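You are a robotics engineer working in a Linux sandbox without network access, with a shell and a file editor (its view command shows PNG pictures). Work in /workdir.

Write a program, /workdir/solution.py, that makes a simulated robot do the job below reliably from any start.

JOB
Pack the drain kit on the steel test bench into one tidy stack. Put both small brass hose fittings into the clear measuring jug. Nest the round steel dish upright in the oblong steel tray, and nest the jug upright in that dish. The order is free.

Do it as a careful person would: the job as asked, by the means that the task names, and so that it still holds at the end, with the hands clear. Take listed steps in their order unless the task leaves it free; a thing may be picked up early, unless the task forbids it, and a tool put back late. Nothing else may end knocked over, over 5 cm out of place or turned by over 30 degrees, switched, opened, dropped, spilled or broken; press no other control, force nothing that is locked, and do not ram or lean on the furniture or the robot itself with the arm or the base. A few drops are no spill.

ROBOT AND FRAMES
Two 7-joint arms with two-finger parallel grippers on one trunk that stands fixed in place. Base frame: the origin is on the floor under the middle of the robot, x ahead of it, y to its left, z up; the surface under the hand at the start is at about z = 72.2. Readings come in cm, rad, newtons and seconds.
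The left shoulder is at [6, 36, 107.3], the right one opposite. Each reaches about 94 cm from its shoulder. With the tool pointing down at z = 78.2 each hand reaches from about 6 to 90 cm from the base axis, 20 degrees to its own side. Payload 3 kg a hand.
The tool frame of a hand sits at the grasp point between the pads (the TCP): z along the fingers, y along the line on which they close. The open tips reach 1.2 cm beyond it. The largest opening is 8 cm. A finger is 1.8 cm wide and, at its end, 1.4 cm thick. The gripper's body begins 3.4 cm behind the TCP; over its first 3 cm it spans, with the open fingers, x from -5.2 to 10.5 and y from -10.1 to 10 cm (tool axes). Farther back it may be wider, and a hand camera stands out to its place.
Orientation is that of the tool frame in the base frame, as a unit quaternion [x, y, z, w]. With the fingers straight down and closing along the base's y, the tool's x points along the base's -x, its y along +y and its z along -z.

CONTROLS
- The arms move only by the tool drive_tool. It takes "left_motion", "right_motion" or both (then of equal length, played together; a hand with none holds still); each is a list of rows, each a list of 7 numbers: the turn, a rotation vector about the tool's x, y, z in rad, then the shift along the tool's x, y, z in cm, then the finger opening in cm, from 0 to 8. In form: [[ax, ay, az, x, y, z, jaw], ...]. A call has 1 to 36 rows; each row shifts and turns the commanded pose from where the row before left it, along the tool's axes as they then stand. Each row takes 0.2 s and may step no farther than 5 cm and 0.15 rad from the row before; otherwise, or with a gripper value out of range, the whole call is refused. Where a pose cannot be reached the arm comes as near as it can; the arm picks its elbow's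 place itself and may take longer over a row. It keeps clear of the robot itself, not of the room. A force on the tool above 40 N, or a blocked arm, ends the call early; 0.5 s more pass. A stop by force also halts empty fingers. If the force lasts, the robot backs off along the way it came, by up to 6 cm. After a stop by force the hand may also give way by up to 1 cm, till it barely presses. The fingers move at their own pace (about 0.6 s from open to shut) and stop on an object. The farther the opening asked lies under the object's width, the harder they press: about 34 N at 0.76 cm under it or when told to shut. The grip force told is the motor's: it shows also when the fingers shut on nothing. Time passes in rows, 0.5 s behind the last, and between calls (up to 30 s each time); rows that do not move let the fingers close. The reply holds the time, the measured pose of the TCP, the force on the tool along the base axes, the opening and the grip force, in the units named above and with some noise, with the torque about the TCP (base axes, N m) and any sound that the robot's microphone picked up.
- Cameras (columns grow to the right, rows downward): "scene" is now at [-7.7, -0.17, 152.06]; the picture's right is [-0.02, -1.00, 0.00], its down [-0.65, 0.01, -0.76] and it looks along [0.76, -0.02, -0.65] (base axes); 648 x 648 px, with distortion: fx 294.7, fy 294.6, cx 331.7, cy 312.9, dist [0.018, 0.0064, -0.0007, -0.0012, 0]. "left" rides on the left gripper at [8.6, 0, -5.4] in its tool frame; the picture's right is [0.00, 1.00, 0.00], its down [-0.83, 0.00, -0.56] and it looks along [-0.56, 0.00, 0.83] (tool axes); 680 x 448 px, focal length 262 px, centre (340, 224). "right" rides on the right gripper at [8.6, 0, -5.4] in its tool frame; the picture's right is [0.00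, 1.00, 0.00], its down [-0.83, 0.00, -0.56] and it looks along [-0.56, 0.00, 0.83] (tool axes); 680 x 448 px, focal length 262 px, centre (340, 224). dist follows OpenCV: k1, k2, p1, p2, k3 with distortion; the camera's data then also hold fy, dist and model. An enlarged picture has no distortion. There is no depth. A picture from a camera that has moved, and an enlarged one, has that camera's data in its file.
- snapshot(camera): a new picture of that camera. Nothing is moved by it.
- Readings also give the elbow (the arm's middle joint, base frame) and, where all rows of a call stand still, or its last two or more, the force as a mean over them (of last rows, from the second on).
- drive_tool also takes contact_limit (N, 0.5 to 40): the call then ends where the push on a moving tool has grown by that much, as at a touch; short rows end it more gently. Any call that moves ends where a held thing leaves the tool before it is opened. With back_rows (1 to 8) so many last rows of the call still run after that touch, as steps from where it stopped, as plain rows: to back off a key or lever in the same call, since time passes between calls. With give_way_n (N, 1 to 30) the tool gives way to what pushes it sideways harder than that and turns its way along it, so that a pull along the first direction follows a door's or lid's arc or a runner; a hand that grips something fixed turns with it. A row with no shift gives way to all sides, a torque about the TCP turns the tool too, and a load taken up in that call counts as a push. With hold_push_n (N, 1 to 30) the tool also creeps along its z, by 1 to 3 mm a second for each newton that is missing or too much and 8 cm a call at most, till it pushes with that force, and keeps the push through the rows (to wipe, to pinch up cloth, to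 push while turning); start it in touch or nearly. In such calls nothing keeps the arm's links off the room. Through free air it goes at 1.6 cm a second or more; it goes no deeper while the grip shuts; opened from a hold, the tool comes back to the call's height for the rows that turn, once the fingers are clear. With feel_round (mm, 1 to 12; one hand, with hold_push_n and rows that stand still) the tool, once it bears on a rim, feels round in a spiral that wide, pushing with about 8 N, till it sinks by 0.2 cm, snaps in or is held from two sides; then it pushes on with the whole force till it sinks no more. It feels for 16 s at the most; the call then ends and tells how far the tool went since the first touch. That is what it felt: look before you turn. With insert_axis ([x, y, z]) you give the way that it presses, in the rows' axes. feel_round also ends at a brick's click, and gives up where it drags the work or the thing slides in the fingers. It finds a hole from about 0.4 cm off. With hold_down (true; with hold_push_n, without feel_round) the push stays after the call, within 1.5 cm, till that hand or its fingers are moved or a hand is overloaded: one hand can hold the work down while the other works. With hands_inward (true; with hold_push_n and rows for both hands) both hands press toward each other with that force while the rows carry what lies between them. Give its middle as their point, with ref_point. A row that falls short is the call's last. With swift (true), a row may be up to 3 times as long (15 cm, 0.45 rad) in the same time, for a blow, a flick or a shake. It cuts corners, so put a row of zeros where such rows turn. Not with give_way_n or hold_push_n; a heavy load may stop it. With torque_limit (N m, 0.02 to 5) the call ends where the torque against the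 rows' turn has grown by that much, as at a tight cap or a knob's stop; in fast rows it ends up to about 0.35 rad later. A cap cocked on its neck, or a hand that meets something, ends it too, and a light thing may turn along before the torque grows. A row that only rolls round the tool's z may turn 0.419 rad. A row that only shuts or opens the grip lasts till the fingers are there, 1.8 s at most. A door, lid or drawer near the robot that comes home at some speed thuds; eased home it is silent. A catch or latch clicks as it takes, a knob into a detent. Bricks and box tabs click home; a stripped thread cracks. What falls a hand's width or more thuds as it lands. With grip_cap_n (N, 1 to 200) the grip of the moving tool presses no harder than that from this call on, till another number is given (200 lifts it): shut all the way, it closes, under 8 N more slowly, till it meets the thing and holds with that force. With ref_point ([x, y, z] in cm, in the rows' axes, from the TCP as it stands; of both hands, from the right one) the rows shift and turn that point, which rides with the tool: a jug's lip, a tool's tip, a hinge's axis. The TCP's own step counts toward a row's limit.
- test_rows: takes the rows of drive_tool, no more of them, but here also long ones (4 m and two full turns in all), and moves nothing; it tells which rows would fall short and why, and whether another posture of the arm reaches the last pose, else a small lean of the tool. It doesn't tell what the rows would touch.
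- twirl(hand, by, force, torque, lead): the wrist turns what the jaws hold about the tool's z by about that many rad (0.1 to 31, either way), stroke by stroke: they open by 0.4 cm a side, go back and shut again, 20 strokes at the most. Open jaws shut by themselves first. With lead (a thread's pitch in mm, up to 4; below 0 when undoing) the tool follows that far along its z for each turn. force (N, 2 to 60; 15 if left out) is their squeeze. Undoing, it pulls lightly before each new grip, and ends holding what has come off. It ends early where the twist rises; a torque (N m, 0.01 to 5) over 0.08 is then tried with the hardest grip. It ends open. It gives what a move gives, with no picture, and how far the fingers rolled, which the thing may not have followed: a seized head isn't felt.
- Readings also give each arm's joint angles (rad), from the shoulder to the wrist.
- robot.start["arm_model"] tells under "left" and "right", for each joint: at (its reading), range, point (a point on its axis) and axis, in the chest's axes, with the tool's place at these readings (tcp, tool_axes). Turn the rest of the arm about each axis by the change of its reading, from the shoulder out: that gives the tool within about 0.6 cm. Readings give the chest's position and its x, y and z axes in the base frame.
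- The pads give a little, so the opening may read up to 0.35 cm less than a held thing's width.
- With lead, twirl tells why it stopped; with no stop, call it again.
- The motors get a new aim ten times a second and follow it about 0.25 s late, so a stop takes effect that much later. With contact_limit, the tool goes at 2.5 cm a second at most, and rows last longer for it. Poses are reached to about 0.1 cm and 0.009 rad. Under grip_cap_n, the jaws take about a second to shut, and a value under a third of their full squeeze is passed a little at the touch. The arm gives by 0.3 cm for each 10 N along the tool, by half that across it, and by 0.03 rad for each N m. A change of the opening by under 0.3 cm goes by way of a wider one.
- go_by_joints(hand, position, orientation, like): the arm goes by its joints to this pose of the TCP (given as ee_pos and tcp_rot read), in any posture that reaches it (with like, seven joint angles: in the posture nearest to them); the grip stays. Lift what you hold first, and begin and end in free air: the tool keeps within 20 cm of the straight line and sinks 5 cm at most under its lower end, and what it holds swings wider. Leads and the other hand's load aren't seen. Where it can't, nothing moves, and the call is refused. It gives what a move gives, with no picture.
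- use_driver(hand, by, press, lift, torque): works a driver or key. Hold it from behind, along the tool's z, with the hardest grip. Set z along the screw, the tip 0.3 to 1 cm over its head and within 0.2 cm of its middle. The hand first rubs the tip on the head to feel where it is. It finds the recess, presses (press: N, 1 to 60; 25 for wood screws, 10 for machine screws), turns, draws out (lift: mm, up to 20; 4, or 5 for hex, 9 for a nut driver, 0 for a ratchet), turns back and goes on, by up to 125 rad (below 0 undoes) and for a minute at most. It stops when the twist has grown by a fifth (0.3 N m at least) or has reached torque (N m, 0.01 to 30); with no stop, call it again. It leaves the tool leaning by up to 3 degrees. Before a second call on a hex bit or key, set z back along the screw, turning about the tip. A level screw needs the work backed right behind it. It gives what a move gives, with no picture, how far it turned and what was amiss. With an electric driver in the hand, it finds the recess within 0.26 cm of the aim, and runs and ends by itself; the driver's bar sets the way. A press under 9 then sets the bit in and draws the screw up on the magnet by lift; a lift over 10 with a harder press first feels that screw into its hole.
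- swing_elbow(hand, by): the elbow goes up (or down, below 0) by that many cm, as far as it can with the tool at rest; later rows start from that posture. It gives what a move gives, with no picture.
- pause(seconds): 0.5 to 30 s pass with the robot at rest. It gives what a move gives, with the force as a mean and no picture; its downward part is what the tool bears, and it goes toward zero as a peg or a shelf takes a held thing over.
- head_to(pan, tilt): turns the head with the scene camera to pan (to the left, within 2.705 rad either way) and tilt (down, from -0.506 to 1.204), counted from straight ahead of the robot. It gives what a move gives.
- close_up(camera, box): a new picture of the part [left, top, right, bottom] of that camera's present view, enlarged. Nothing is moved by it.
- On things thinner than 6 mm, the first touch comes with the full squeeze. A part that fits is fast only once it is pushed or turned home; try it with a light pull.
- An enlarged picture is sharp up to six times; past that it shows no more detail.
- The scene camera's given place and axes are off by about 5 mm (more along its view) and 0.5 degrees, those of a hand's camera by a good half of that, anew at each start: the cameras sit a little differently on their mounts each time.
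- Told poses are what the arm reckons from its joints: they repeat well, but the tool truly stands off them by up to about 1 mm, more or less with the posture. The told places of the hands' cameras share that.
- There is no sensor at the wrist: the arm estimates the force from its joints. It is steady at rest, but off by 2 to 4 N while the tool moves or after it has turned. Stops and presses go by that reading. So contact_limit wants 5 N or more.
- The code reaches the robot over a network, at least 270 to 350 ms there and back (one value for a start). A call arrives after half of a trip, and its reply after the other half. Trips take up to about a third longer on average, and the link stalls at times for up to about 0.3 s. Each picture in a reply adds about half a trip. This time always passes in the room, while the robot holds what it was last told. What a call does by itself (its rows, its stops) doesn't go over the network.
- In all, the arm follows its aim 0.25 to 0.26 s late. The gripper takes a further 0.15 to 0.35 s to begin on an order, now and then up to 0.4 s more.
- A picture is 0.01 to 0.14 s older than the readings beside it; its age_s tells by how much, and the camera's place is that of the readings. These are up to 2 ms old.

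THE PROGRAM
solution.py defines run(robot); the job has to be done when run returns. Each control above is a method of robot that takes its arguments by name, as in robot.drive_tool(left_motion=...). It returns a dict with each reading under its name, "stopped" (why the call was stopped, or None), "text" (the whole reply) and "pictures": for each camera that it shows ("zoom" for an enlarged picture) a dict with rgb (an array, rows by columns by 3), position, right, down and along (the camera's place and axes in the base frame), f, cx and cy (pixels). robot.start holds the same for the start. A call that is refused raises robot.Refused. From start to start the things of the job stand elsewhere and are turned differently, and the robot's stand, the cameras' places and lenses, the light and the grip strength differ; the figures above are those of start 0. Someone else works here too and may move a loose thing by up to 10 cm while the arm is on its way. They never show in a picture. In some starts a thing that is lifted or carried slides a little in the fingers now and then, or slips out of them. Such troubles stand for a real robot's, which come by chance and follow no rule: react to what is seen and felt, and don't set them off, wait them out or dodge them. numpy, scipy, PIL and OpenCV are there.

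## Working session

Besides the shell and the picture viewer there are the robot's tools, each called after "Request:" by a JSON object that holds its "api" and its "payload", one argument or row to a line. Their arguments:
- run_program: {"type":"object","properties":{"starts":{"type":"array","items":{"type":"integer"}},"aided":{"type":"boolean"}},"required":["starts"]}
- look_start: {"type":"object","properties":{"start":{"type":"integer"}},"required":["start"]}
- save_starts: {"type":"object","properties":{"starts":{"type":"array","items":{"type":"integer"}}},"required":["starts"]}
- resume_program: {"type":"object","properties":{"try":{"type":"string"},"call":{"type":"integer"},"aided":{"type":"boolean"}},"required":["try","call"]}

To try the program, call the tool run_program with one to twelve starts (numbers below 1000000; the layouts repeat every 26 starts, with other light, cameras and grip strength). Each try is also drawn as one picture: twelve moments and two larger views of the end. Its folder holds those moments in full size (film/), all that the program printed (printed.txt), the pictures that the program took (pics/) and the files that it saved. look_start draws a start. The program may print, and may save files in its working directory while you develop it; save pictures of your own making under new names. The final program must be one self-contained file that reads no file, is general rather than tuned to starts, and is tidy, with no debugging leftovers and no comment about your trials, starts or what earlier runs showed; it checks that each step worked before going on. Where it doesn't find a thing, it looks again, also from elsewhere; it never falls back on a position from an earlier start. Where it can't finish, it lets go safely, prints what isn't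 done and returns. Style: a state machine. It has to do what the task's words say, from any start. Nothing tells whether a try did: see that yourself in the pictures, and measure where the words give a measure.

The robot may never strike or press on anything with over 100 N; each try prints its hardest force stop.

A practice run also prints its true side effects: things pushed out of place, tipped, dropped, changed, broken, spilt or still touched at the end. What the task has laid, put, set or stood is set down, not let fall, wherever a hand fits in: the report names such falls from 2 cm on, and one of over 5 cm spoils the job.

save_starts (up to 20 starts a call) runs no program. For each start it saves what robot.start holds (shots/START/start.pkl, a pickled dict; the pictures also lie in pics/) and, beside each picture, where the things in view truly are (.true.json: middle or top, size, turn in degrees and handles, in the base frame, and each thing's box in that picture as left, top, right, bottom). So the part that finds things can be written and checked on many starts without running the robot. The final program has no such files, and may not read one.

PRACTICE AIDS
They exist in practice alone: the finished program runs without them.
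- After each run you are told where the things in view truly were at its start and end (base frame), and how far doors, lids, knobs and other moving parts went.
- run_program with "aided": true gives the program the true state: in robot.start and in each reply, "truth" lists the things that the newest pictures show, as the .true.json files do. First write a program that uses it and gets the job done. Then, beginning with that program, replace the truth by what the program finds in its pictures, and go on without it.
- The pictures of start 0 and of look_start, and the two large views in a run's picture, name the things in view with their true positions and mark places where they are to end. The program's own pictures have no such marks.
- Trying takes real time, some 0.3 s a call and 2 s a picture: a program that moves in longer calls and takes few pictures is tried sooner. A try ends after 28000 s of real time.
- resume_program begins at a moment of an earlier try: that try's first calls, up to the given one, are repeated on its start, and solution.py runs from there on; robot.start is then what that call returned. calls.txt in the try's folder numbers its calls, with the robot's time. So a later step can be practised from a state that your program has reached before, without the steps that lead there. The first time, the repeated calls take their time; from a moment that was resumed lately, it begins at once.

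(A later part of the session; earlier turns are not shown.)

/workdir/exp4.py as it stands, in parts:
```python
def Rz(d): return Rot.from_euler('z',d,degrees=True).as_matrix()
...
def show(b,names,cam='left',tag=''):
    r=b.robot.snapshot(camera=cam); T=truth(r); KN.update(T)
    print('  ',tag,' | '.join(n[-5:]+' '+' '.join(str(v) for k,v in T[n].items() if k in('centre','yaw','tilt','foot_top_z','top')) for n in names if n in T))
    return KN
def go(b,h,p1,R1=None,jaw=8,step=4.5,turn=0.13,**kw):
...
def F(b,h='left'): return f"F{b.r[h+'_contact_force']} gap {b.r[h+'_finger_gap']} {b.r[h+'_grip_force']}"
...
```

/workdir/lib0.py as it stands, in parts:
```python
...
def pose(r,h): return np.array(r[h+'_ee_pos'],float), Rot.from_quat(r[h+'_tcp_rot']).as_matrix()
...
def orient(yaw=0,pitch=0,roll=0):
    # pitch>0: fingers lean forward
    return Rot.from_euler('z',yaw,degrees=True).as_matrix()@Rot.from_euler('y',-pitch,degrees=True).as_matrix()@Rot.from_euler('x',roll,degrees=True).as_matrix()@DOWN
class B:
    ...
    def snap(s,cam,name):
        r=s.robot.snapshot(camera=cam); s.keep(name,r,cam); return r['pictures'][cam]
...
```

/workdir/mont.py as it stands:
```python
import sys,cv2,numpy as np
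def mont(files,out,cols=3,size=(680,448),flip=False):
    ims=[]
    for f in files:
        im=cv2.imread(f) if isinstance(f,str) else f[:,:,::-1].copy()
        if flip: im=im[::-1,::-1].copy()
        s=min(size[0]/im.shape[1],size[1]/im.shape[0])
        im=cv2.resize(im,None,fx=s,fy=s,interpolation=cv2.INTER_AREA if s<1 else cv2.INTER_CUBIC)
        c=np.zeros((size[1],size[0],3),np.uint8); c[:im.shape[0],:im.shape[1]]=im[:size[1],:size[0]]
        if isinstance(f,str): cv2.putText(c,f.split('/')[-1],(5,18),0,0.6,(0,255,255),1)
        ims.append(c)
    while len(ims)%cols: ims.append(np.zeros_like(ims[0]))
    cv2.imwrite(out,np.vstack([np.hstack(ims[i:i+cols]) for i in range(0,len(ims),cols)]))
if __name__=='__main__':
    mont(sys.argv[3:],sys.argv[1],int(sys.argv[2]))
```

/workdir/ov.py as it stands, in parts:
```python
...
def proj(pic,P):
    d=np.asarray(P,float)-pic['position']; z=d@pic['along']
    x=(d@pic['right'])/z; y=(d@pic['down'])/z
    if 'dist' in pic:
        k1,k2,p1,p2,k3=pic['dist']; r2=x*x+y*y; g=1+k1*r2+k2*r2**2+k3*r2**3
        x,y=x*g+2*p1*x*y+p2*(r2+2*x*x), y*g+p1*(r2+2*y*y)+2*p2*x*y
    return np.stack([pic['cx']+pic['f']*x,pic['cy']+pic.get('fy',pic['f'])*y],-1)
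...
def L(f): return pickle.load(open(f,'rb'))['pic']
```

View /workdir/v/a.png

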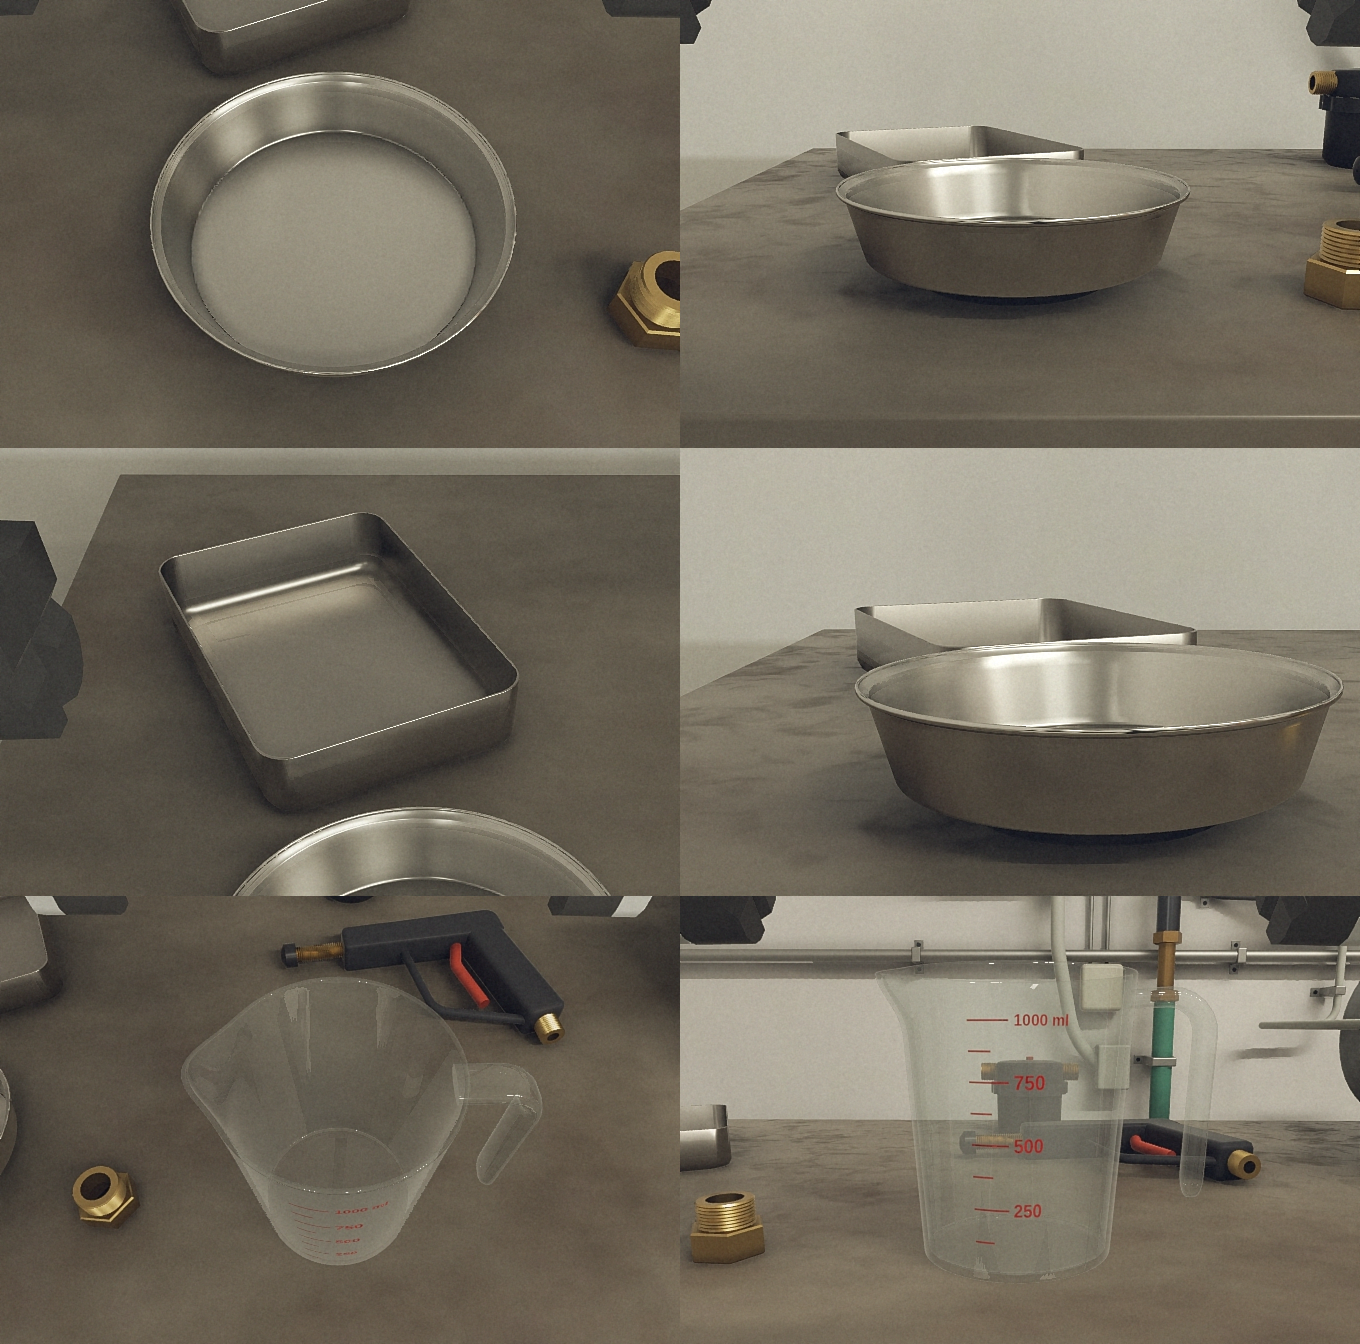

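View /workdir/v/b.png

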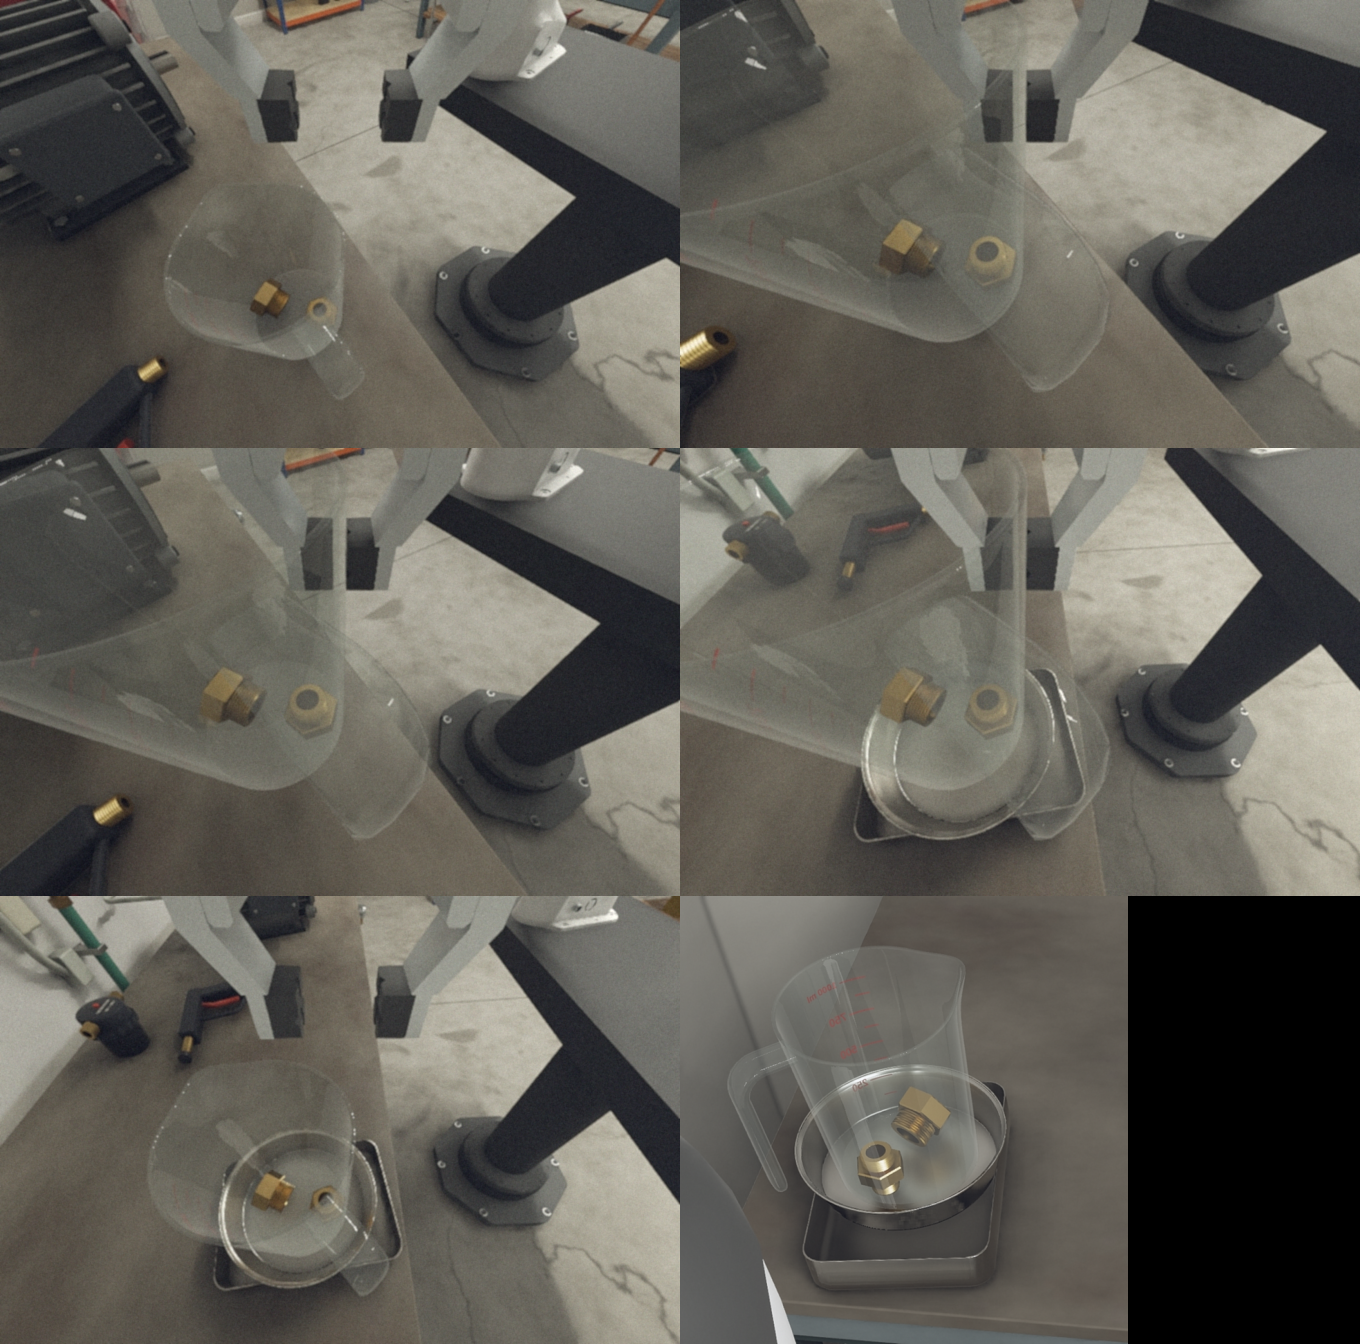

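```bash
cd /workdir; ls runs/004_start23/*.pkl runs/006_start23/*.pkl; cat > shape1.py <<'E'
from ov import *
from mont import mont
def warp(pic,c,yaw,z,half=11,res=0.035):
    g=np.arange(-half,half,res); X,Y=np.meshgrid(g,-g)
    a=np.radians(yaw)
    P=np.stack([c[0]+X*np.cos(a)-Y*np.sin(a),c[1]+X*np.sin(a)+Y*np.cos(a),z+0*X],-1)
    uv=proj(pic,P).astype(np.float32)
    im=cv2.remap(pic['rgb'],uv[...,0],uv[...,1],cv2.INTER_CUBIC)
    im=np.clip((im.astype(float)-40)*2,0,255).astype(np.uint8)
    for x in range(-half+1,half):
        for y in range(-half+1,half):
            cv2.circle(im,(int((x+half)/res),int((half-y)/res)),2 if x%5==0 and y%5==0 else 0,(255,255,0),-1)
    return im
if __name__=='__main__':
    d='runs/003_start18/'
    ims=[warp(L(d+'z_jug1.pkl'),(62,-8.5),-90,86.7),warp(L(d+'s_jug.pkl'),(62,-8.5),-90,86.7),
     warp(L(d+'z_dish1.pkl'),(64.2,20.8),0,76.4),warp(L(d+'z_tray1.pkl'),(85.7,25.6),-64,75.7)]
    mont(ims,'v/a.png',2,(629,629))
E
python3 shape1.py; python3 - <<'E'
from ov import *
from mont import mont
d='runs/006_start23/'
ims=[L(d+n+'.pkl')['rgb'][::-1,::-1] for n in 'bcde']
mont(ims,'v/b.png',2)
E
```

```text
runs/004_start23/a.pkl
runs/004_start23/b.pkl
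runs/004_start23/c.pkl
runs/004_start23/d.pkl
runs/004_start23/e.pkl
runs/004_start23/end.pkl
runs/004_start23/f.pkl
runs/004_start23/g.pkl
runs/004_start23/h.pkl
runs/004_start23/i.pkl
runs/006_start23/b.pkl
runs/006_start23/c.pkl
runs/006_start23/d.pkl
runs/006_start23/e.pkl
runs/006_start23/end.pkl
```

View /workdir/v/a.png

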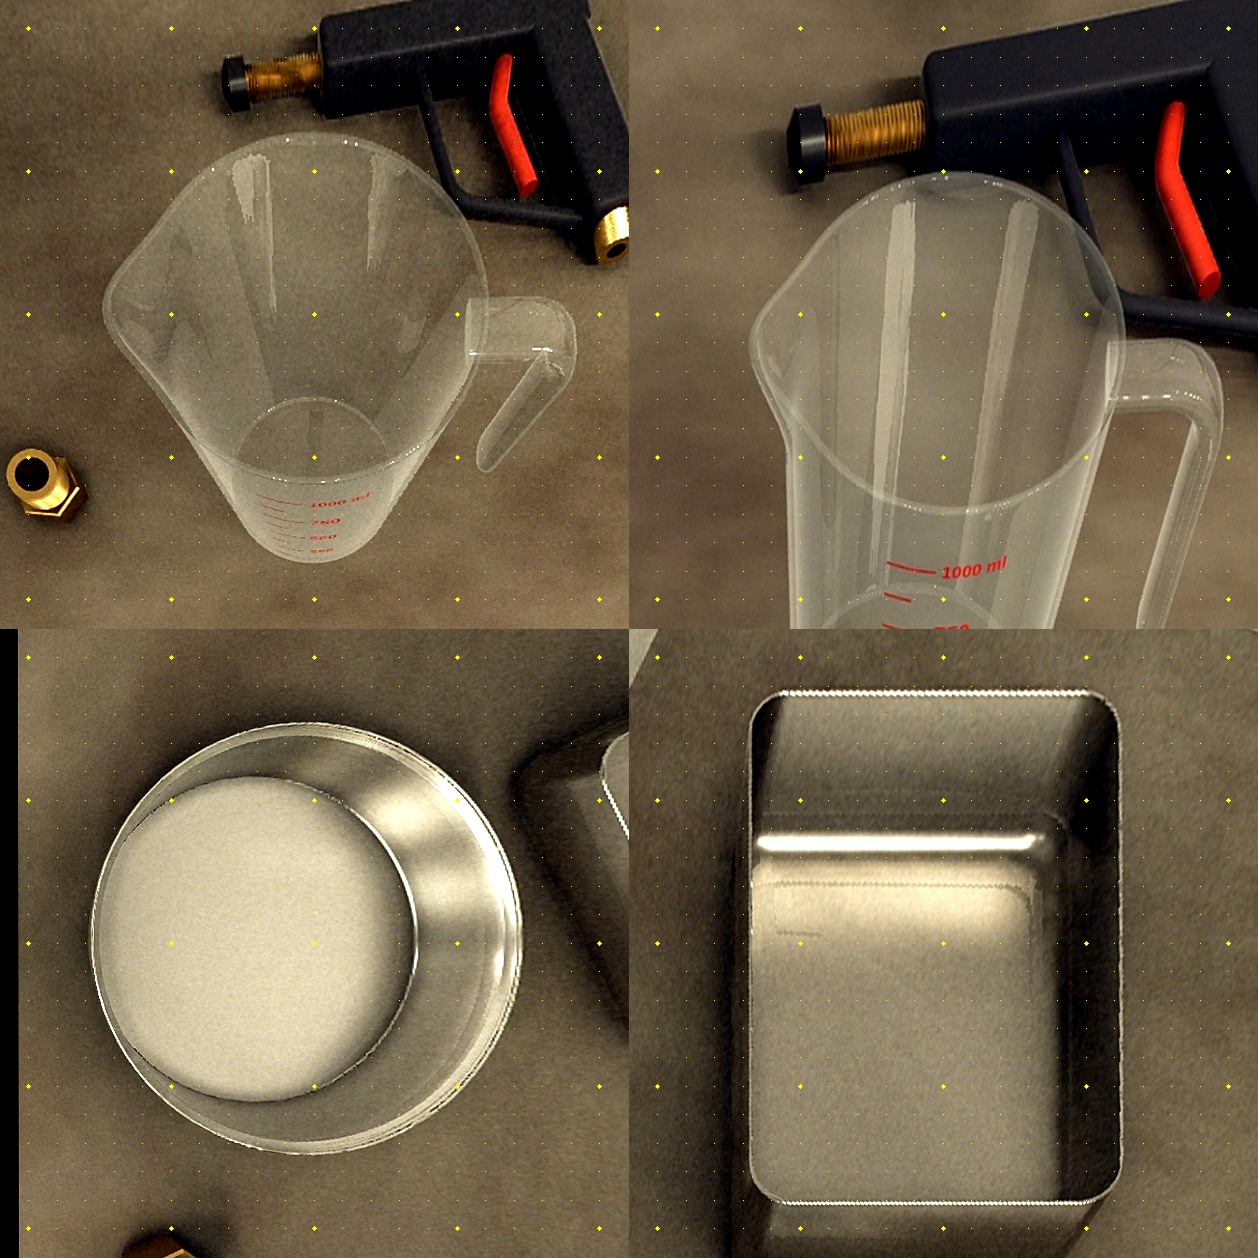

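View /workdir/v/b.png

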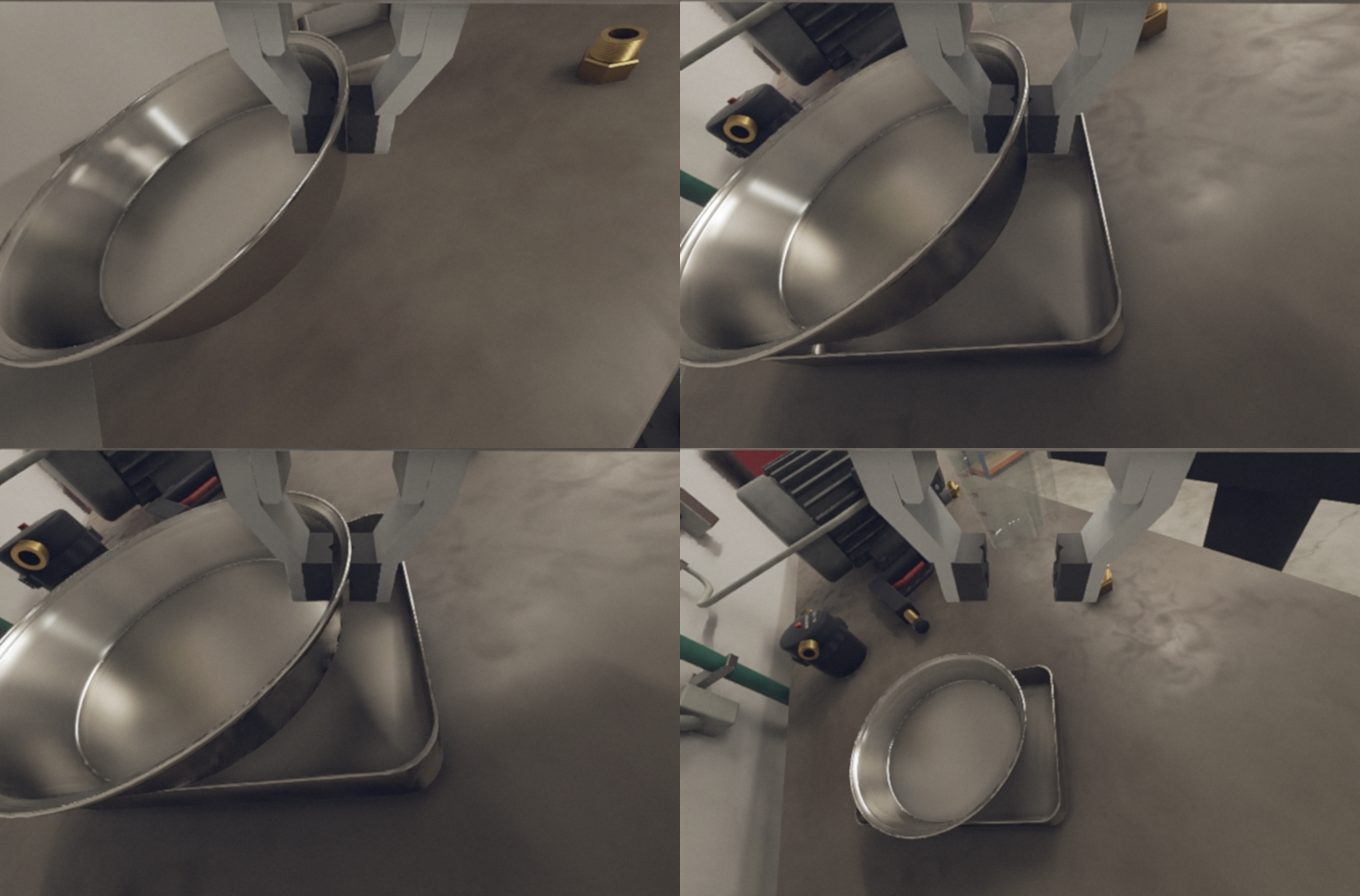

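```bash
cd /workdir; sed -n 36,56p runs/011_start13/calls.txt | cut -c1-150; cat > exp5.py <<'E'
def main(robot):
    b=B(robot)
    T=show(b,[D,TR])
    b.r=robot.pause(seconds=1); print(F(b))
    for e in [0.2,0.35,0.5,0.7,-0.3]:
        T=show(b,[])
        tray=np.array(T[TR]['top']); v=Rz(T[TR]['yaw'])@[1,0,0]
        p,R=pose(b.r,'left')
        g2=p+[*(tray+e*v-T[D]['centre'])[:2],78.0-T[D]['centre'][2]]
        go(b,'left',g2,R,jaw=0)
        T=show(b,[D,TR],tag=f'e {e} above')
        go(b,'left',g2-[0,0,1.5],R,jaw=0,step=0.2)
        T=show(b,[D,TR],tag=F(b))
        p,R=pose(b.r,'left')
        go(b,'left',p,R,jaw=1.6)
        T=show(b,[D,TR],tag='open')
        go(b,'left',p-R[:,2]*4,R,jaw=1.6,step=0.5)
        T=show(b,[D,TR],tag='away'); b.snap('left',f'e{e}')
        go(b,'left',p-R[:,2]*4,R,jaw=3)
        c=np.array(T[D]['centre']); u=Rz(188)@[1,0,0]
        g=np.array([*c[:2],c[2]+1.0])+6.9*u
        R=orient(188+90,0,13)
        go(b,'left',g-R[:,2]*4,R,jaw=2.2)
        go(b,'left',g,R,jaw=2.2,step=0.7)
        go(b,'left',g,R,jaw=0)
        go(b,'left',g+[0,0,4],orient(188+90,0,20),jaw=0,step=1)
        show(b,[D,TR],tag=F(b))
E
cat lib0.py exp4.py exp5.py > solution.py
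```

```text
36 61.5 s snapshot
37 63.8 s drive_tool
38 64.2 s snapshot
39 65.7 s drive_tool
40 66.1 s snapshot
41 70.6 s drive_tool
42 70.9 s snapshot
43 72.2 s drive_tool
44 74.7 s drive_tool
45 75.2 s snapshot
46 76.8 s drive_tool
47 78.1 s drive_tool
48 78.5 s snapshot
49 79.8 s drive_tool
50 82.2 s drive_tool
51 82.7 s snapshot
52 84.4 s drive_tool
53 85.7 s drive_tool
54 86.1 s snapshot
55 87.4 s drive_tool
56 89.8 s drive_tool
```

Request:
{"api": "resume_program", "payload": {
  "try": "011_start13",
  "call": 41,
  "aided": true
}}

```text
start 13: the program ran to its end; ended at 177 s after 82 calls; force stops 0; side effects: parts dish is still touched; picture: runs/012_start13/film.png
truly, at the start (base frame, cm): brass hose nipple middle [60.1, -34.0, 73.9], turned -142.0 degrees; jug top [60.7, -11.3, 72.6], turned 98.0 degrees; brass hose union middle [61.2, 22.4, 73.7], turned -180.0 degrees; steel parts dish middle [85.7, 40.0, 74.3], turned 103.0 degrees; drip tray top [61.7, 33.9, 72.6], turned 98.0 degrees; measuring jug middle [60.5, -9.9, 79.4], turned 98.0 degrees; parts dish top [85.7, 40.0, 73.6], turned 103.0 degrees; motor shaft middle [62.8, -54.4, 83.5], turned to 0.0 degrees (shut 0.0, open 360.0)
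truly, at the end (base frame, cm): brass hose nipple middle [58.9, -9.6, 74.3], turned -133.0 degrees; jug top [60.9, -12.0, 72.6], turned 98.0 degrees; brass hose union middle [62.8, -13.8, 74.2], turned -174.0 degrees; steel parts dish middle [64.0, 38.8, 79.9], turned 137.0 degrees; measuring jug middle [60.7, -10.6, 79.4], turned 98.0 degrees; steel drip tray middle [64.4, 37.5, 73.9], turned 120.0 degrees; motor shaft middle [62.8, -54.4, 83.5], turned to 0.0 degrees (shut 0.0, open 360.0)
truly, parts that move: motor shaft turns from 0 (shut) to 360 (open) degrees: 0 at the start, 0 to 0 on the way, 0 at the end
  dish [61.5, 35.4, 75.6] 111.0 14 [71.5, 79.8] |  tray [61.7, 34.1, 72.6] 98.0
short [54.7 34.4 80.6] [-0.2  0.1 -0.9]
   F[0.7, -1.1, -6.6] gap 0.43 42.5  dish [61.2, 36.5, 78.5] 121.0 13 [74.3, 82.6] |  tray [62.6, 35.5, 72.6] 104.0
    
   e 0.35 above  dish [62.6, 35.8, 78.0] 121.0 13 [73.9, 82.2] |  tray [62.6, 35.5, 72.6] 104.0
   F[0.9, -1.3, -4.0] gap 0.43 43.4  dish [62.5, 35.9, 76.5] 122.0 14 [72.3, 80.6] |  tray [62.7, 35.1, 72.6] 105.0
   open  dish [62.2, 36.4, 75.6] 119.0 14 [71.4, 79.8] |  tray [62.7, 35.1, 72.6] 105.0
   away  dish [62.2, 36.4, 75.6] 119.0 14 [71.4, 79.8] |  tray [62.7, 35.1, 72.6] 105.0
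short [55.4 35.4 76.6] [ 0.4 -0.   0.4]
short [55.4 35.4 80.6] [-0.2  0.  -0.9]
   F[1.4, -1.7, -6.7] gap 0.26 42.9  dish [61.8, 37.4, 78.7] 129.0 13 [74.4, 82.9] |  tray [63.8, 36.7, 72.6] 113.0
    
   e 0.5 above  dish [63.6, 37.2, 78.1] 129.0 13 [73.9, 82.4] |  tray [63.8, 36.7, 72.6] 113.0
   F[2.7, -1.0, -4.8] gap 0.26 43.7  dish [63.5, 37.2, 76.6] 129.0 13 [72.3, 80.9] |  tray [63.8, 36.6, 72.6] 113.0
   open  dish [63.2, 37.8, 75.6] 126.0 14 [71.5, 79.8] |  tray [63.8, 36.5, 72.6] 113.0
   away  dish [63.2, 37.8, 75.6] 126.0 14 [71.5, 79.8] |  tray [63.8, 36.5, 72.6] 113.0
short [56.4 36.8 76.6] [0.  0.  0.6]
short [56.4 36.8 76.6] [0.2 0.  0.5]
short [56.4 36.8 80.6] [-0.1  0.1 -1.1]
   F[1.0, -1.1, -6.6] gap 0.26 43.1  dish [63.0, 38.1, 78.3] 130.0 15 [73.8, 82.9] |  tray [64.8, 37.4, 72.6] 117.0
    
   e 0.7 above  dish [64.5, 38.0, 78.0] 130.0 14 [73.4, 82.5] |  tray [64.8, 37.4, 72.6] 117.0
   F[1.5, -2.2, -3.7] gap 0.26 43.2  dish [64.5, 38.1, 76.4] 130.0 14 [71.9, 81.0] |  tray [64.8, 37.4, 72.6] 117.0
   open  dish [64.3, 38.6, 75.6] 130.0 14 [71.4, 79.8] |  tray [64.8, 37.3, 72.6] 117.0
   away  dish [64.3, 38.6, 75.6] 130.0 14 [71.4, 79.8] |  tray [64.8, 37.3, 72.6] 117.0
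   F[0.5, -2.5, -7.4] gap 0.38 43.3  dish [64.1, 38.9, 80.0] 134.0 14 [75.5, 84.5] |  tray [64.5, 37.6, 72.6] 118.0
    
   e -0.3 above  dish [64.6, 37.3, 78.0] 134.0 13 [73.5, 82.4] |  tray [64.5, 37.6, 72.6] 118.0
short [58.  36.1 77. ] [0.  0.1 0.5]
   F[-0.4, 1.5, 4.8] gap 0.41 43.3  dish [64.7, 37.3, 77.5] 134.0 11 [73.5, 81.4] |  tray [64.6, 37.5, 72.8] 118.0
   open  dish [64.3, 38.4, 75.6] 133.0 14 [71.4, 79.9] |  tray [64.8, 37.1, 72.6] 119.0
   away  dish [64.3, 38.4, 75.6] 133.0 14 [71.4, 79.9] |  tray [64.8, 37.1, 72.6] 119.0
   F[1.1, -0.9, -7.0] gap 0.46 43.1  dish [64.0, 38.8, 79.9] 137.0 13 [75.5, 84.2] |  tray [64.4, 37.5, 72.6] 120.0
```

```bash
cd /workdir; head -12 runs/012_start13/printed.txt | cut -c1-200; python3 - <<'E'
from ov import *
from mont import mont
d='runs/012_start13/'
ims=[L(d+n+'.pkl')['rgb'][::-1,::-1] for n in ['e0.2','e0.35']]
mont(ims,'v/b.png',2)
E
```

```text
     dish [61.7, 33.8, 79.0] 113.0 1 [76.8, 81.2] |  tray [61.7, 33.9, 72.6] 98.0
F[1.9, -1.4, -6.6] gap 0.46 42.8
    
   e 0.2 above  dish [61.7, 34.1, 78.0] 113.0 1 [75.7, 80.2] |  tray [61.7, 33.9, 72.6] 98.0
   F[1.9, -0.9, -1.0] gap 0.46 43.2  dish [61.7, 34.2, 76.8] 112.0 1 [74.5, 79.1] |  tray [61.7, 33.9, 72.6] 98.0
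   open  dish [61.5, 35.4, 75.6] 111.0 14 [71.5, 79.8] |  tray [61.7, 34.1, 72.6] 98.0
   away  dish [61.5, 35.4, 75.6] 111.0 14 [71.5, 79.8] |  tray [61.7, 34.1, 72.6] 98.0
short [54.7 34.4 80.6] [-0.2  0.1 -0.9]
   F[0.7, -1.1, -6.6] gap 0.43 42.5  dish [61.2, 36.5, 78.5] 121.0 13 [74.3, 82.6] |  tray [62.6, 35.5, 72.6] 104.0
    
   e 0.35 above  dish [62.6, 35.8, 78.0] 121.0 13 [73.9, 82.2] |  tray [62.6, 35.5, 72.6] 104.0
   F[0.9, -1.3, -4.0] gap 0.43 43.4  dish [62.5, 35.9, 76.5] 122.0 14 [72.3, 80.6] |  tray [62.7, 35.1, 72.6] 105.0
```

View /workdir/v/b.png

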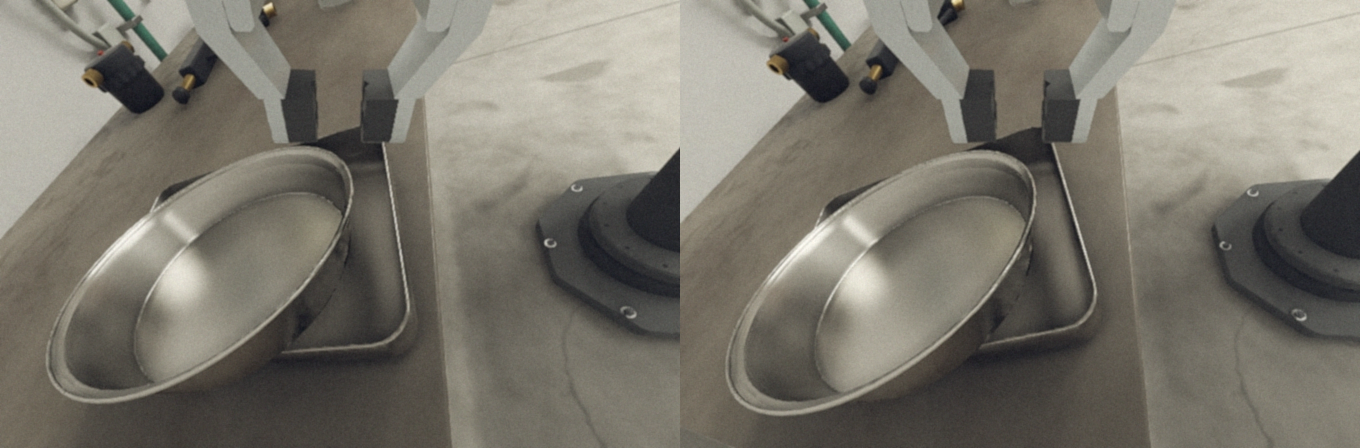

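```bash
cd /workdir; cat > exp5.py <<'E'
def main(robot):
    b=B(robot)
    p0,R=pose(b.r,'left'); v=Rz(98)@[1,0,0]
    g2=p0+EE*v
    go(b,'left',g2-[0,0,1],R,jaw=0)
    for k in range(2):
        b.r=robot.pause(seconds=0.5)
        p,R1=pose(b.r,'left'); print('off',round((p-p0)@v,3),F(b))
    for dz in [1.9,2.1,2.3,2.5,2.7]:
        go(b,'left',g2-[0,0,dz],R,jaw=0,step=0.1)
        p,R1=pose(b.r,'left'); print(dz,'off',round((p-p0)@v,3),(p-p0).round(2),Rot.from_matrix(R1@R.T).as_rotvec().round(3),F(b),b.r['left_torque'])
    T=show(b,[D,TR],tag=F(b))
    p,R=pose(b.r,'left')
    go(b,'left',p,R,jaw=1.6)
    T=show(b,[D,TR],tag='open')
EE=-0.1
E
cat lib0.py exp4.py exp5.py > solution.py
```

```text
(no output)
```

Request:
{"api": "resume_program", "payload": {
  "try": "011_start13",
  "call": 41,
  "aided": true
}}

```text
start 13: the program ran to its end; ended at 87 s after 11 calls; force stops 0; side effects: none; picture: runs/013_start13/film.png
truly, at the start (base frame, cm): brass hose nipple middle [60.1, -34.0, 73.9], turned -142.0 degrees; jug top [60.7, -11.3, 72.6], turned 98.0 degrees; brass hose union middle [61.2, 22.4, 73.7], turned -180.0 degrees; steel parts dish middle [85.7, 40.0, 74.3], turned 103.0 degrees; drip tray top [61.7, 33.9, 72.6], turned 98.0 degrees; measuring jug middle [60.5, -9.9, 79.4], turned 98.0 degrees; parts dish top [85.7, 40.0, 73.6], turned 103.0 degrees; motor shaft middle [62.8, -54.4, 83.5], turned to 0.0 degrees (shut 0.0, open 360.0)
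truly, at the end (base frame, cm): brass hose nipple middle [58.9, -9.6, 74.3], turned -133.0 degrees; jug top [60.9, -12.0, 72.6], turned 98.0 degrees; brass hose union middle [62.8, -13.8, 74.2], turned -174.0 degrees; steel parts dish middle [62.0, 32.7, 75.6], turned 112.0 degrees; drip tray top [61.7, 34.1, 72.6], turned 98.0 degrees; measuring jug middle [60.7, -10.6, 79.4], turned 98.0 degrees; parts dish top [62.0, 32.5, 75.0], turned 112.0 degrees; steel drip tray middle [61.7, 34.1, 73.9], turned 98.0 degrees; motor shaft middle [62.8, -54.4, 83.5], turned to 0.0 degrees (shut 0.0, open 360.0)
truly, parts that move: motor shaft turns from 0 (shut) to 360 (open) degrees: 0 at the start, 0 to 0 on the way, 0 at the end
off -0.086 F[1.1, -1.6, -6.7] gap 0.41 43.8
off -0.086 F[1.2, -1.5, -6.6] gap 0.41 43.3
1.9 off -0.051 [ 0.01 -0.05 -1.89] [0.001 0.001 0.   ] F[0.5, -0.9, -6.2] gap 0.41 43.5 [0.25, 0.44, -0.26]
2.1 off -0.154 [ 0.04 -0.15 -2.09] [-0.008 -0.003 -0.002] F[1.7, -1.9, -6.6] gap 0.41 43.6 [0.39, 0.62, -0.14]
2.3 off -0.102 [ 0.02 -0.1  -2.26] [ 0.004 -0.007  0.005] F[4.1, -3.3, -3.9] gap 0.41 43.5 [0.49, 0.65, -0.34]
2.5 off -0.061 [ 0.01 -0.06 -2.35] [-0.009 -0.003  0.001] F[2.1, -1.9, -1.1] gap 0.41 42.6 [0.19, 0.43, -0.25]
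2.7 off -0.093 [ 0.03 -0.09 -2.47] [-0.002 -0.009  0.001] F[0.5, -0.6, 2.4] gap 0.41 42.7 [-0.02, 0.03, -0.25]
   F[0.5, -0.6, 2.4] gap 0.41 42.7  dish [61.8, 33.8, 76.5] 116.0 4 [73.8, 79.1] |  tray [61.7, 34.1, 72.6] 98.0
   open  dish [62.0, 32.7, 75.6] 112.0 14 [71.4, 79.9] |  tray [61.7, 34.1, 72.6] 98.0
```

```bash
cd /workdir; cat > exp5.py <<'E'
def main(robot):
    b=B(robot)
    p0,R0=pose(b.r,'left'); v=Rz(98)@[1,0,0]
    c=np.array([61.72,33.82,79.0]); off=R0.T@(c-p0)
    R=Rz(TT)@R0
    def now():
        p,R1=pose(b.r,'left'); return (p+R1@off-[61.7,33.9,76.6])
    tgt=np.array([61.7,33.9,76.6])+EE*v
    go(b,'left',tgt+[0,0,1]-R@off,R,jaw=0)
    for k in range(6):
        go(b,'left',tgt+[0,0,0.3]-R@off,R,jaw=0,step=0.2)
        go(b,'left',tgt+[0,0,-0.05]-R@off,R,jaw=0,step=0.1)
        print('off',round(now()@v,3),now().round(2),F(b))
        if abs(now()@v-EE)<0.03: break
    T=show(b,[D,TR],tag=F(b))
    p,R=pose(b.r,'left')
    go(b,'left',p,R,jaw=1.6)
    T=show(b,[D,TR],tag='open')
EE=-0.2; TT=-14.5
E
cat lib0.py exp4.py exp5.py > solution.py
```

```text
(no output)
```

Request:
{"api": "resume_program", "payload": {
  "try": "011_start13",
  "call": 41,
  "aided": true
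}}

```text
start 13: the program ran to its end; ended at 85 s after 10 calls; force stops 0; side effects: none; picture: runs/014_start13/film.png
truly, at the start (base frame, cm): brass hose nipple middle [60.1, -34.0, 73.9], turned -142.0 degrees; jug top [60.7, -11.3, 72.6], turned 98.0 degrees; brass hose union middle [61.2, 22.4, 73.7], turned -180.0 degrees; steel parts dish middle [85.7, 40.0, 74.3], turned 103.0 degrees; drip tray top [61.7, 33.9, 72.6], turned 98.0 degrees; measuring jug middle [60.5, -9.9, 79.4], turned 98.0 degrees; parts dish top [85.7, 40.0, 73.6], turned 103.0 degrees; motor shaft middle [62.8, -54.4, 83.5], turned to 0.0 degrees (shut 0.0, open 360.0)
truly, at the end (base frame, cm): brass hose nipple middle [58.9, -9.6, 74.3], turned -133.0 degrees; jug top [60.9, -12.0, 72.6], turned 98.0 degrees; brass hose union middle [62.8, -13.8, 74.2], turned -174.0 degrees; steel parts dish middle [61.9, 32.9, 75.6], turned 107.0 degrees; drip tray top [61.6, 34.4, 72.6], turned 97.0 degrees; measuring jug middle [60.7, -10.6, 79.4], turned 98.0 degrees; parts dish top [61.9, 32.8, 75.0], turned 107.0 degrees; steel drip tray middle [61.6, 34.4, 73.9], turned 97.0 degrees; motor shaft middle [62.8, -54.4, 83.5], turned to 0.0 degrees (shut 0.0, open 360.0)
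truly, parts that move: motor shaft turns from 0 (shut) to 360 (open) degrees: 0 at the start, 0 to 0 on the way, 0 at the end
off -0.235 [ 0.09 -0.22  0.17] F[0.7, -4.2, 3.1] gap 0.38 43.1
off -0.125 [-0.02 -0.13  0.14] F[1.9, -3.0, 2.4] gap 0.38 42.7
off -0.201 [ 0.02 -0.2   0.02] F[1.2, -1.8, 1.1] gap 0.38 43.2
   F[1.2, -1.8, 1.1] gap 0.38 43.2  dish [61.9, 34.0, 76.5] 104.0 3 [73.9, 79.0] |  tray [61.6, 34.3, 72.6] 97.0
   open  dish [61.9, 32.9, 75.6] 107.0 14 [71.5, 79.8] |  tray [61.6, 34.4, 72.6] 97.0
```

```bash
cd /workdir; sed -i 's/^EE=.*/EE=0.2; TT=-14.5/' exp5.py; cat lib0.py exp4.py exp5.py > solution.py
```

```text
(no output)
```

Request:
{"api": "resume_program", "payload": {
  "try": "011_start13",
  "call": 41,
  "aided": true
}}

```text
start 13: the program ran to its end; ended at 88 s after 12 calls; force stops 0; side effects: none; picture: runs/015_start13/film.png
truly, at the start (base frame, cm): brass hose nipple middle [60.1, -34.0, 73.9], turned -142.0 degrees; jug top [60.7, -11.3, 72.6], turned 98.0 degrees; brass hose union middle [61.2, 22.4, 73.7], turned -180.0 degrees; steel parts dish middle [85.7, 40.0, 74.3], turned 103.0 degrees; drip tray top [61.7, 33.9, 72.6], turned 98.0 degrees; measuring jug middle [60.5, -9.9, 79.4], turned 98.0 degrees; parts dish top [85.7, 40.0, 73.6], turned 103.0 degrees; motor shaft middle [62.8, -54.4, 83.5], turned to 0.0 degrees (shut 0.0, open 360.0)
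truly, at the end (base frame, cm): brass hose nipple middle [58.9, -9.6, 74.3], turned -133.0 degrees; jug top [60.9, -12.0, 72.6], turned 98.0 degrees; brass hose union middle [62.8, -13.8, 74.2], turned -174.0 degrees; steel parts dish middle [61.6, 35.4, 75.6], turned 104.0 degrees; measuring jug middle [60.7, -10.6, 79.4], turned 98.0 degrees; parts dish top [61.5, 35.6, 75.0], turned 104.0 degrees; steel drip tray middle [61.6, 34.0, 73.9], turned 98.0 degrees; motor shaft middle [62.8, -54.4, 83.5], turned to 0.0 degrees (shut 0.0, open 360.0)
truly, parts that move: motor shaft turns from 0 (shut) to 360 (open) degrees: 0 at the start, 0 to 0 on the way, 0 at the end
off 0.163 [0.   0.17 0.27] F[0.0, -3.9, 4.0] gap 0.43 43.1
off 0.145 [0.01 0.15 0.13] F[2.7, -3.2, 4.1] gap 0.43 42.7
off 0.24 [-0.03  0.24 -0.01] F[3.8, -2.8, 4.1] gap 0.43 43.2
off 0.215 [-0.12  0.2   0.04] F[0.7, -3.9, 2.2] gap 0.43 43.0
   F[0.7, -3.9, 2.2] gap 0.43 43.0  dish [61.7, 34.4, 76.6] 102.0 3 [73.9, 79.2] |  tray [61.7, 33.9, 72.6] 98.0
   open  dish [61.6, 35.4, 75.6] 104.0 14 [71.6, 79.7] |  tray [61.6, 34.0, 72.6] 98.0
```

```bash
cd /workdir; sed -i 's/^EE=.*/EE=-0.1; TT=-1.5/' exp5.py; cat lib0.py exp4.py exp5.py > solution.py
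```

```text
(no output)
```

Request:
{"api": "resume_program", "payload": {
  "try": "011_start13",
  "call": 41,
  "aided": true
}}

```text
start 13: the program ran to its end; ended at 78 s after 6 calls; force stops 0; side effects: none; picture: runs/016_start13/film.png
truly, at the start (base frame, cm): brass hose nipple middle [60.1, -34.0, 73.9], turned -142.0 degrees; jug top [60.7, -11.3, 72.6], turned 98.0 degrees; brass hose union middle [61.2, 22.4, 73.7], turned -180.0 degrees; steel parts dish middle [85.7, 40.0, 74.3], turned 103.0 degrees; drip tray top [61.7, 33.9, 72.6], turned 98.0 degrees; measuring jug middle [60.5, -9.9, 79.4], turned 98.0 degrees; parts dish top [85.7, 40.0, 73.6], turned 103.0 degrees; motor shaft middle [62.8, -54.4, 83.5], turned to 0.0 degrees (shut 0.0, open 360.0)
truly, at the end (base frame, cm): brass hose nipple middle [58.9, -9.6, 74.3], turned -133.0 degrees; jug top [60.9, -12.0, 72.6], turned 98.0 degrees; brass hose union middle [62.8, -13.8, 74.2], turned -174.0 degrees; steel parts dish middle [61.7, 33.8, 76.6], turned 111.0 degrees; measuring jug middle [60.7, -10.6, 79.4], turned 98.0 degrees; parts dish top [61.8, 33.8, 75.9], turned 111.0 degrees; steel drip tray middle [61.7, 33.9, 73.9], turned 98.0 degrees; motor shaft middle [62.8, -54.4, 83.5], turned to 0.0 degrees (shut 0.0, open 360.0)
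truly, parts that move: motor shaft turns from 0 (shut) to 360 (open) degrees: 0 at the start, 0 to 0 on the way, 0 at the end
off -0.083 [ 0.05 -0.08 -0.  ] F[1.2, -2.5, -5.6] gap 0.46 43.3
   F[1.2, -2.5, -5.6] gap 0.46 43.3  dish [61.7, 33.8, 76.6] 111.0 1 [74.3, 78.8] |  tray [61.7, 33.9, 72.6] 98.0
   open  dish [61.7, 33.8, 76.6] 111.0 1 [74.4, 78.8] |  tray [61.7, 33.9, 72.6] 98.0
```

```bash
cd /workdir; sed -i 's/^EE=.*/EE=0.1; TT=-1.5/' exp5.py; cat lib0.py exp4.py exp5.py > solution.py
```

```text
(no output)
```

Request:
{"api": "resume_program", "payload": {
  "try": "011_start13",
  "call": 41,
  "aided": true
}}

```text
start 13: the program ran to its end; ended at 82 s after 8 calls; force stops 0; side effects: none; picture: runs/017_start13/film.png
truly, at the start (base frame, cm): brass hose nipple middle [60.1, -34.0, 73.9], turned -142.0 degrees; jug top [60.7, -11.3, 72.6], turned 98.0 degrees; brass hose union middle [61.2, 22.4, 73.7], turned -180.0 degrees; steel parts dish middle [85.7, 40.0, 74.3], turned 103.0 degrees; drip tray top [61.7, 33.9, 72.6], turned 98.0 degrees; measuring jug middle [60.5, -9.9, 79.4], turned 98.0 degrees; parts dish top [85.7, 40.0, 73.6], turned 103.0 degrees; motor shaft middle [62.8, -54.4, 83.5], turned to 0.0 degrees (shut 0.0, open 360.0)
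truly, at the end (base frame, cm): brass hose nipple middle [58.9, -9.6, 74.3], turned -133.0 degrees; jug top [60.9, -12.0, 72.6], turned 98.0 degrees; brass hose union middle [62.8, -13.8, 74.2], turned -174.0 degrees; steel parts dish middle [61.7, 34.1, 76.6], turned 113.0 degrees; drip tray top [61.7, 34.3, 72.6], turned 98.0 degrees; measuring jug middle [60.7, -10.6, 79.4], turned 98.0 degrees; parts dish top [61.7, 34.1, 75.9], turned 113.0 degrees; steel drip tray middle [61.7, 34.3, 73.9], turned 98.0 degrees; motor shaft middle [62.8, -54.4, 83.5], turned to 0.0 degrees (shut 0.0, open 360.0)
truly, parts that move: motor shaft turns from 0 (shut) to 360 (open) degrees: 0 at the start, 0 to 0 on the way, 0 at the end
off 0.04 [-0.02  0.04  0.13] F[1.1, -3.7, 0.0] gap 0.43 43.1
off 0.11 [-0.01  0.11  0.07] F[0.2, -1.7, -1.0] gap 0.43 42.7
   F[0.2, -1.7, -1.0] gap 0.43 42.7  dish [61.7, 34.1, 76.6] 113.0 2 [74.2, 79.0] |  tray [61.7, 34.3, 72.6] 98.0
   open  dish [61.7, 34.1, 76.6] 113.0 2 [74.2, 79.0] |  tray [61.7, 34.3, 72.6] 98.0
```

```bash
cd /workdir; ls runs/011_start13/pics | head -12; ls runs/011_start13/pics | wc -l; cat runs/011_start13/pics/$(ls runs/011_start13/pics | grep json | sed -n 14p); echo; python3 - <<'E'
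from ov import *
from mont import mont
import glob
f=sorted(glob.glob('runs/011_start13/pics/*left.png'))
print(f)
im=cv2.imread(f[9])[::-1,::-1]
cv2.imwrite('v/a.png',cv2.resize(im,None,fx=2,fy=2,interpolation=cv2.INTER_CUBIC))
E
```

```text
000_left.json
000_left.png
000_right.json
000_right.png
000_scene.json
000_scene.png
002_left.json
002_left.png
011_left.json
011_left.png
013_left.json
013_left.png
98
{"position": [52.46, 41.75, 85.17], "right": [0.937, 0.0634, 0.3436], "down": [-0.1375, -0.8371, 0.5295], "along": [0.3212, -0.5434, -0.7756], "f": 261.6, "cx": 340.0, "cy": 224.0, "age_s": 0.042}
['runs/011_start13/pics/000_left.png', 'runs/011_start13/pics/002_left.png', 'runs/011_start13/pics/011_left.png', 'runs/011_start13/pics/013_left.png', 'runs/011_start13/pics/046_left.png', 'runs/011_start13/pics/048_left.png', 'runs/011_start13/pics/051_left.png', 'runs/011_start13/pics/053_left.png', 'runs/011_start13/pics/057_left.png', 'runs/011_start13/pics/061_left.png', 'runs/011_start13/pics/065_left.png', 'runs/011_start13/pics/068_left.png', 'runs/011_start13/pics/072_left.png', 'runs/011_start13/pics/076_left.png', 'runs/011_start13/pics/079_left.png', 'runs/011_start13/pics/083_left.png', 'runs/011_start13/pics/087_left.png', 'runs/011_start13/pics/090_left.png', 'runs/011_start13/pics/094_left.png', 'runs/011_start13/pics/097_left.png', 'runs/011_start13/pics/101_left.png', 'runs/011_start13/pics/104_left.png', 'runs/011_start13/pics/108_left.png', 'runs/011_start13/pics/111_left.png', 'runs/011_start13/pics/115_left.png', 'runs/011_start13/pics/117_left.png', 'runs/011_start13/pics/120_left.png', 'runs/011_start13/pics/123_left.png', 'runs/011_start13/pics/127_left.png', 'runs/011_start13/pics/128_left.png', 'runs/011_start13/pics/130_left.png', 'runs/011_start13/pics/131_left.png',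 'runs/011_start13/pics/134_left.png', 'runs/011_start13/pics/136_left.png', 'runs/011_start13/pics/138_left.png', 'runs/011_start13/pics/139_left.png', 'runs/011_start13/pics/143_left.png', 'runs/011_start13/pics/145_left.png', 'runs/011_start13/pics/147_left.png', 'runs/011_start13/pics/150_left.png', 'runs/011_start13/pics/152_left.png', 'runs/011_start13/pics/154_left.png', 'runs/011_start13/pics/157_left.png', 'runs/011_start13/pics/160_left.png']
```

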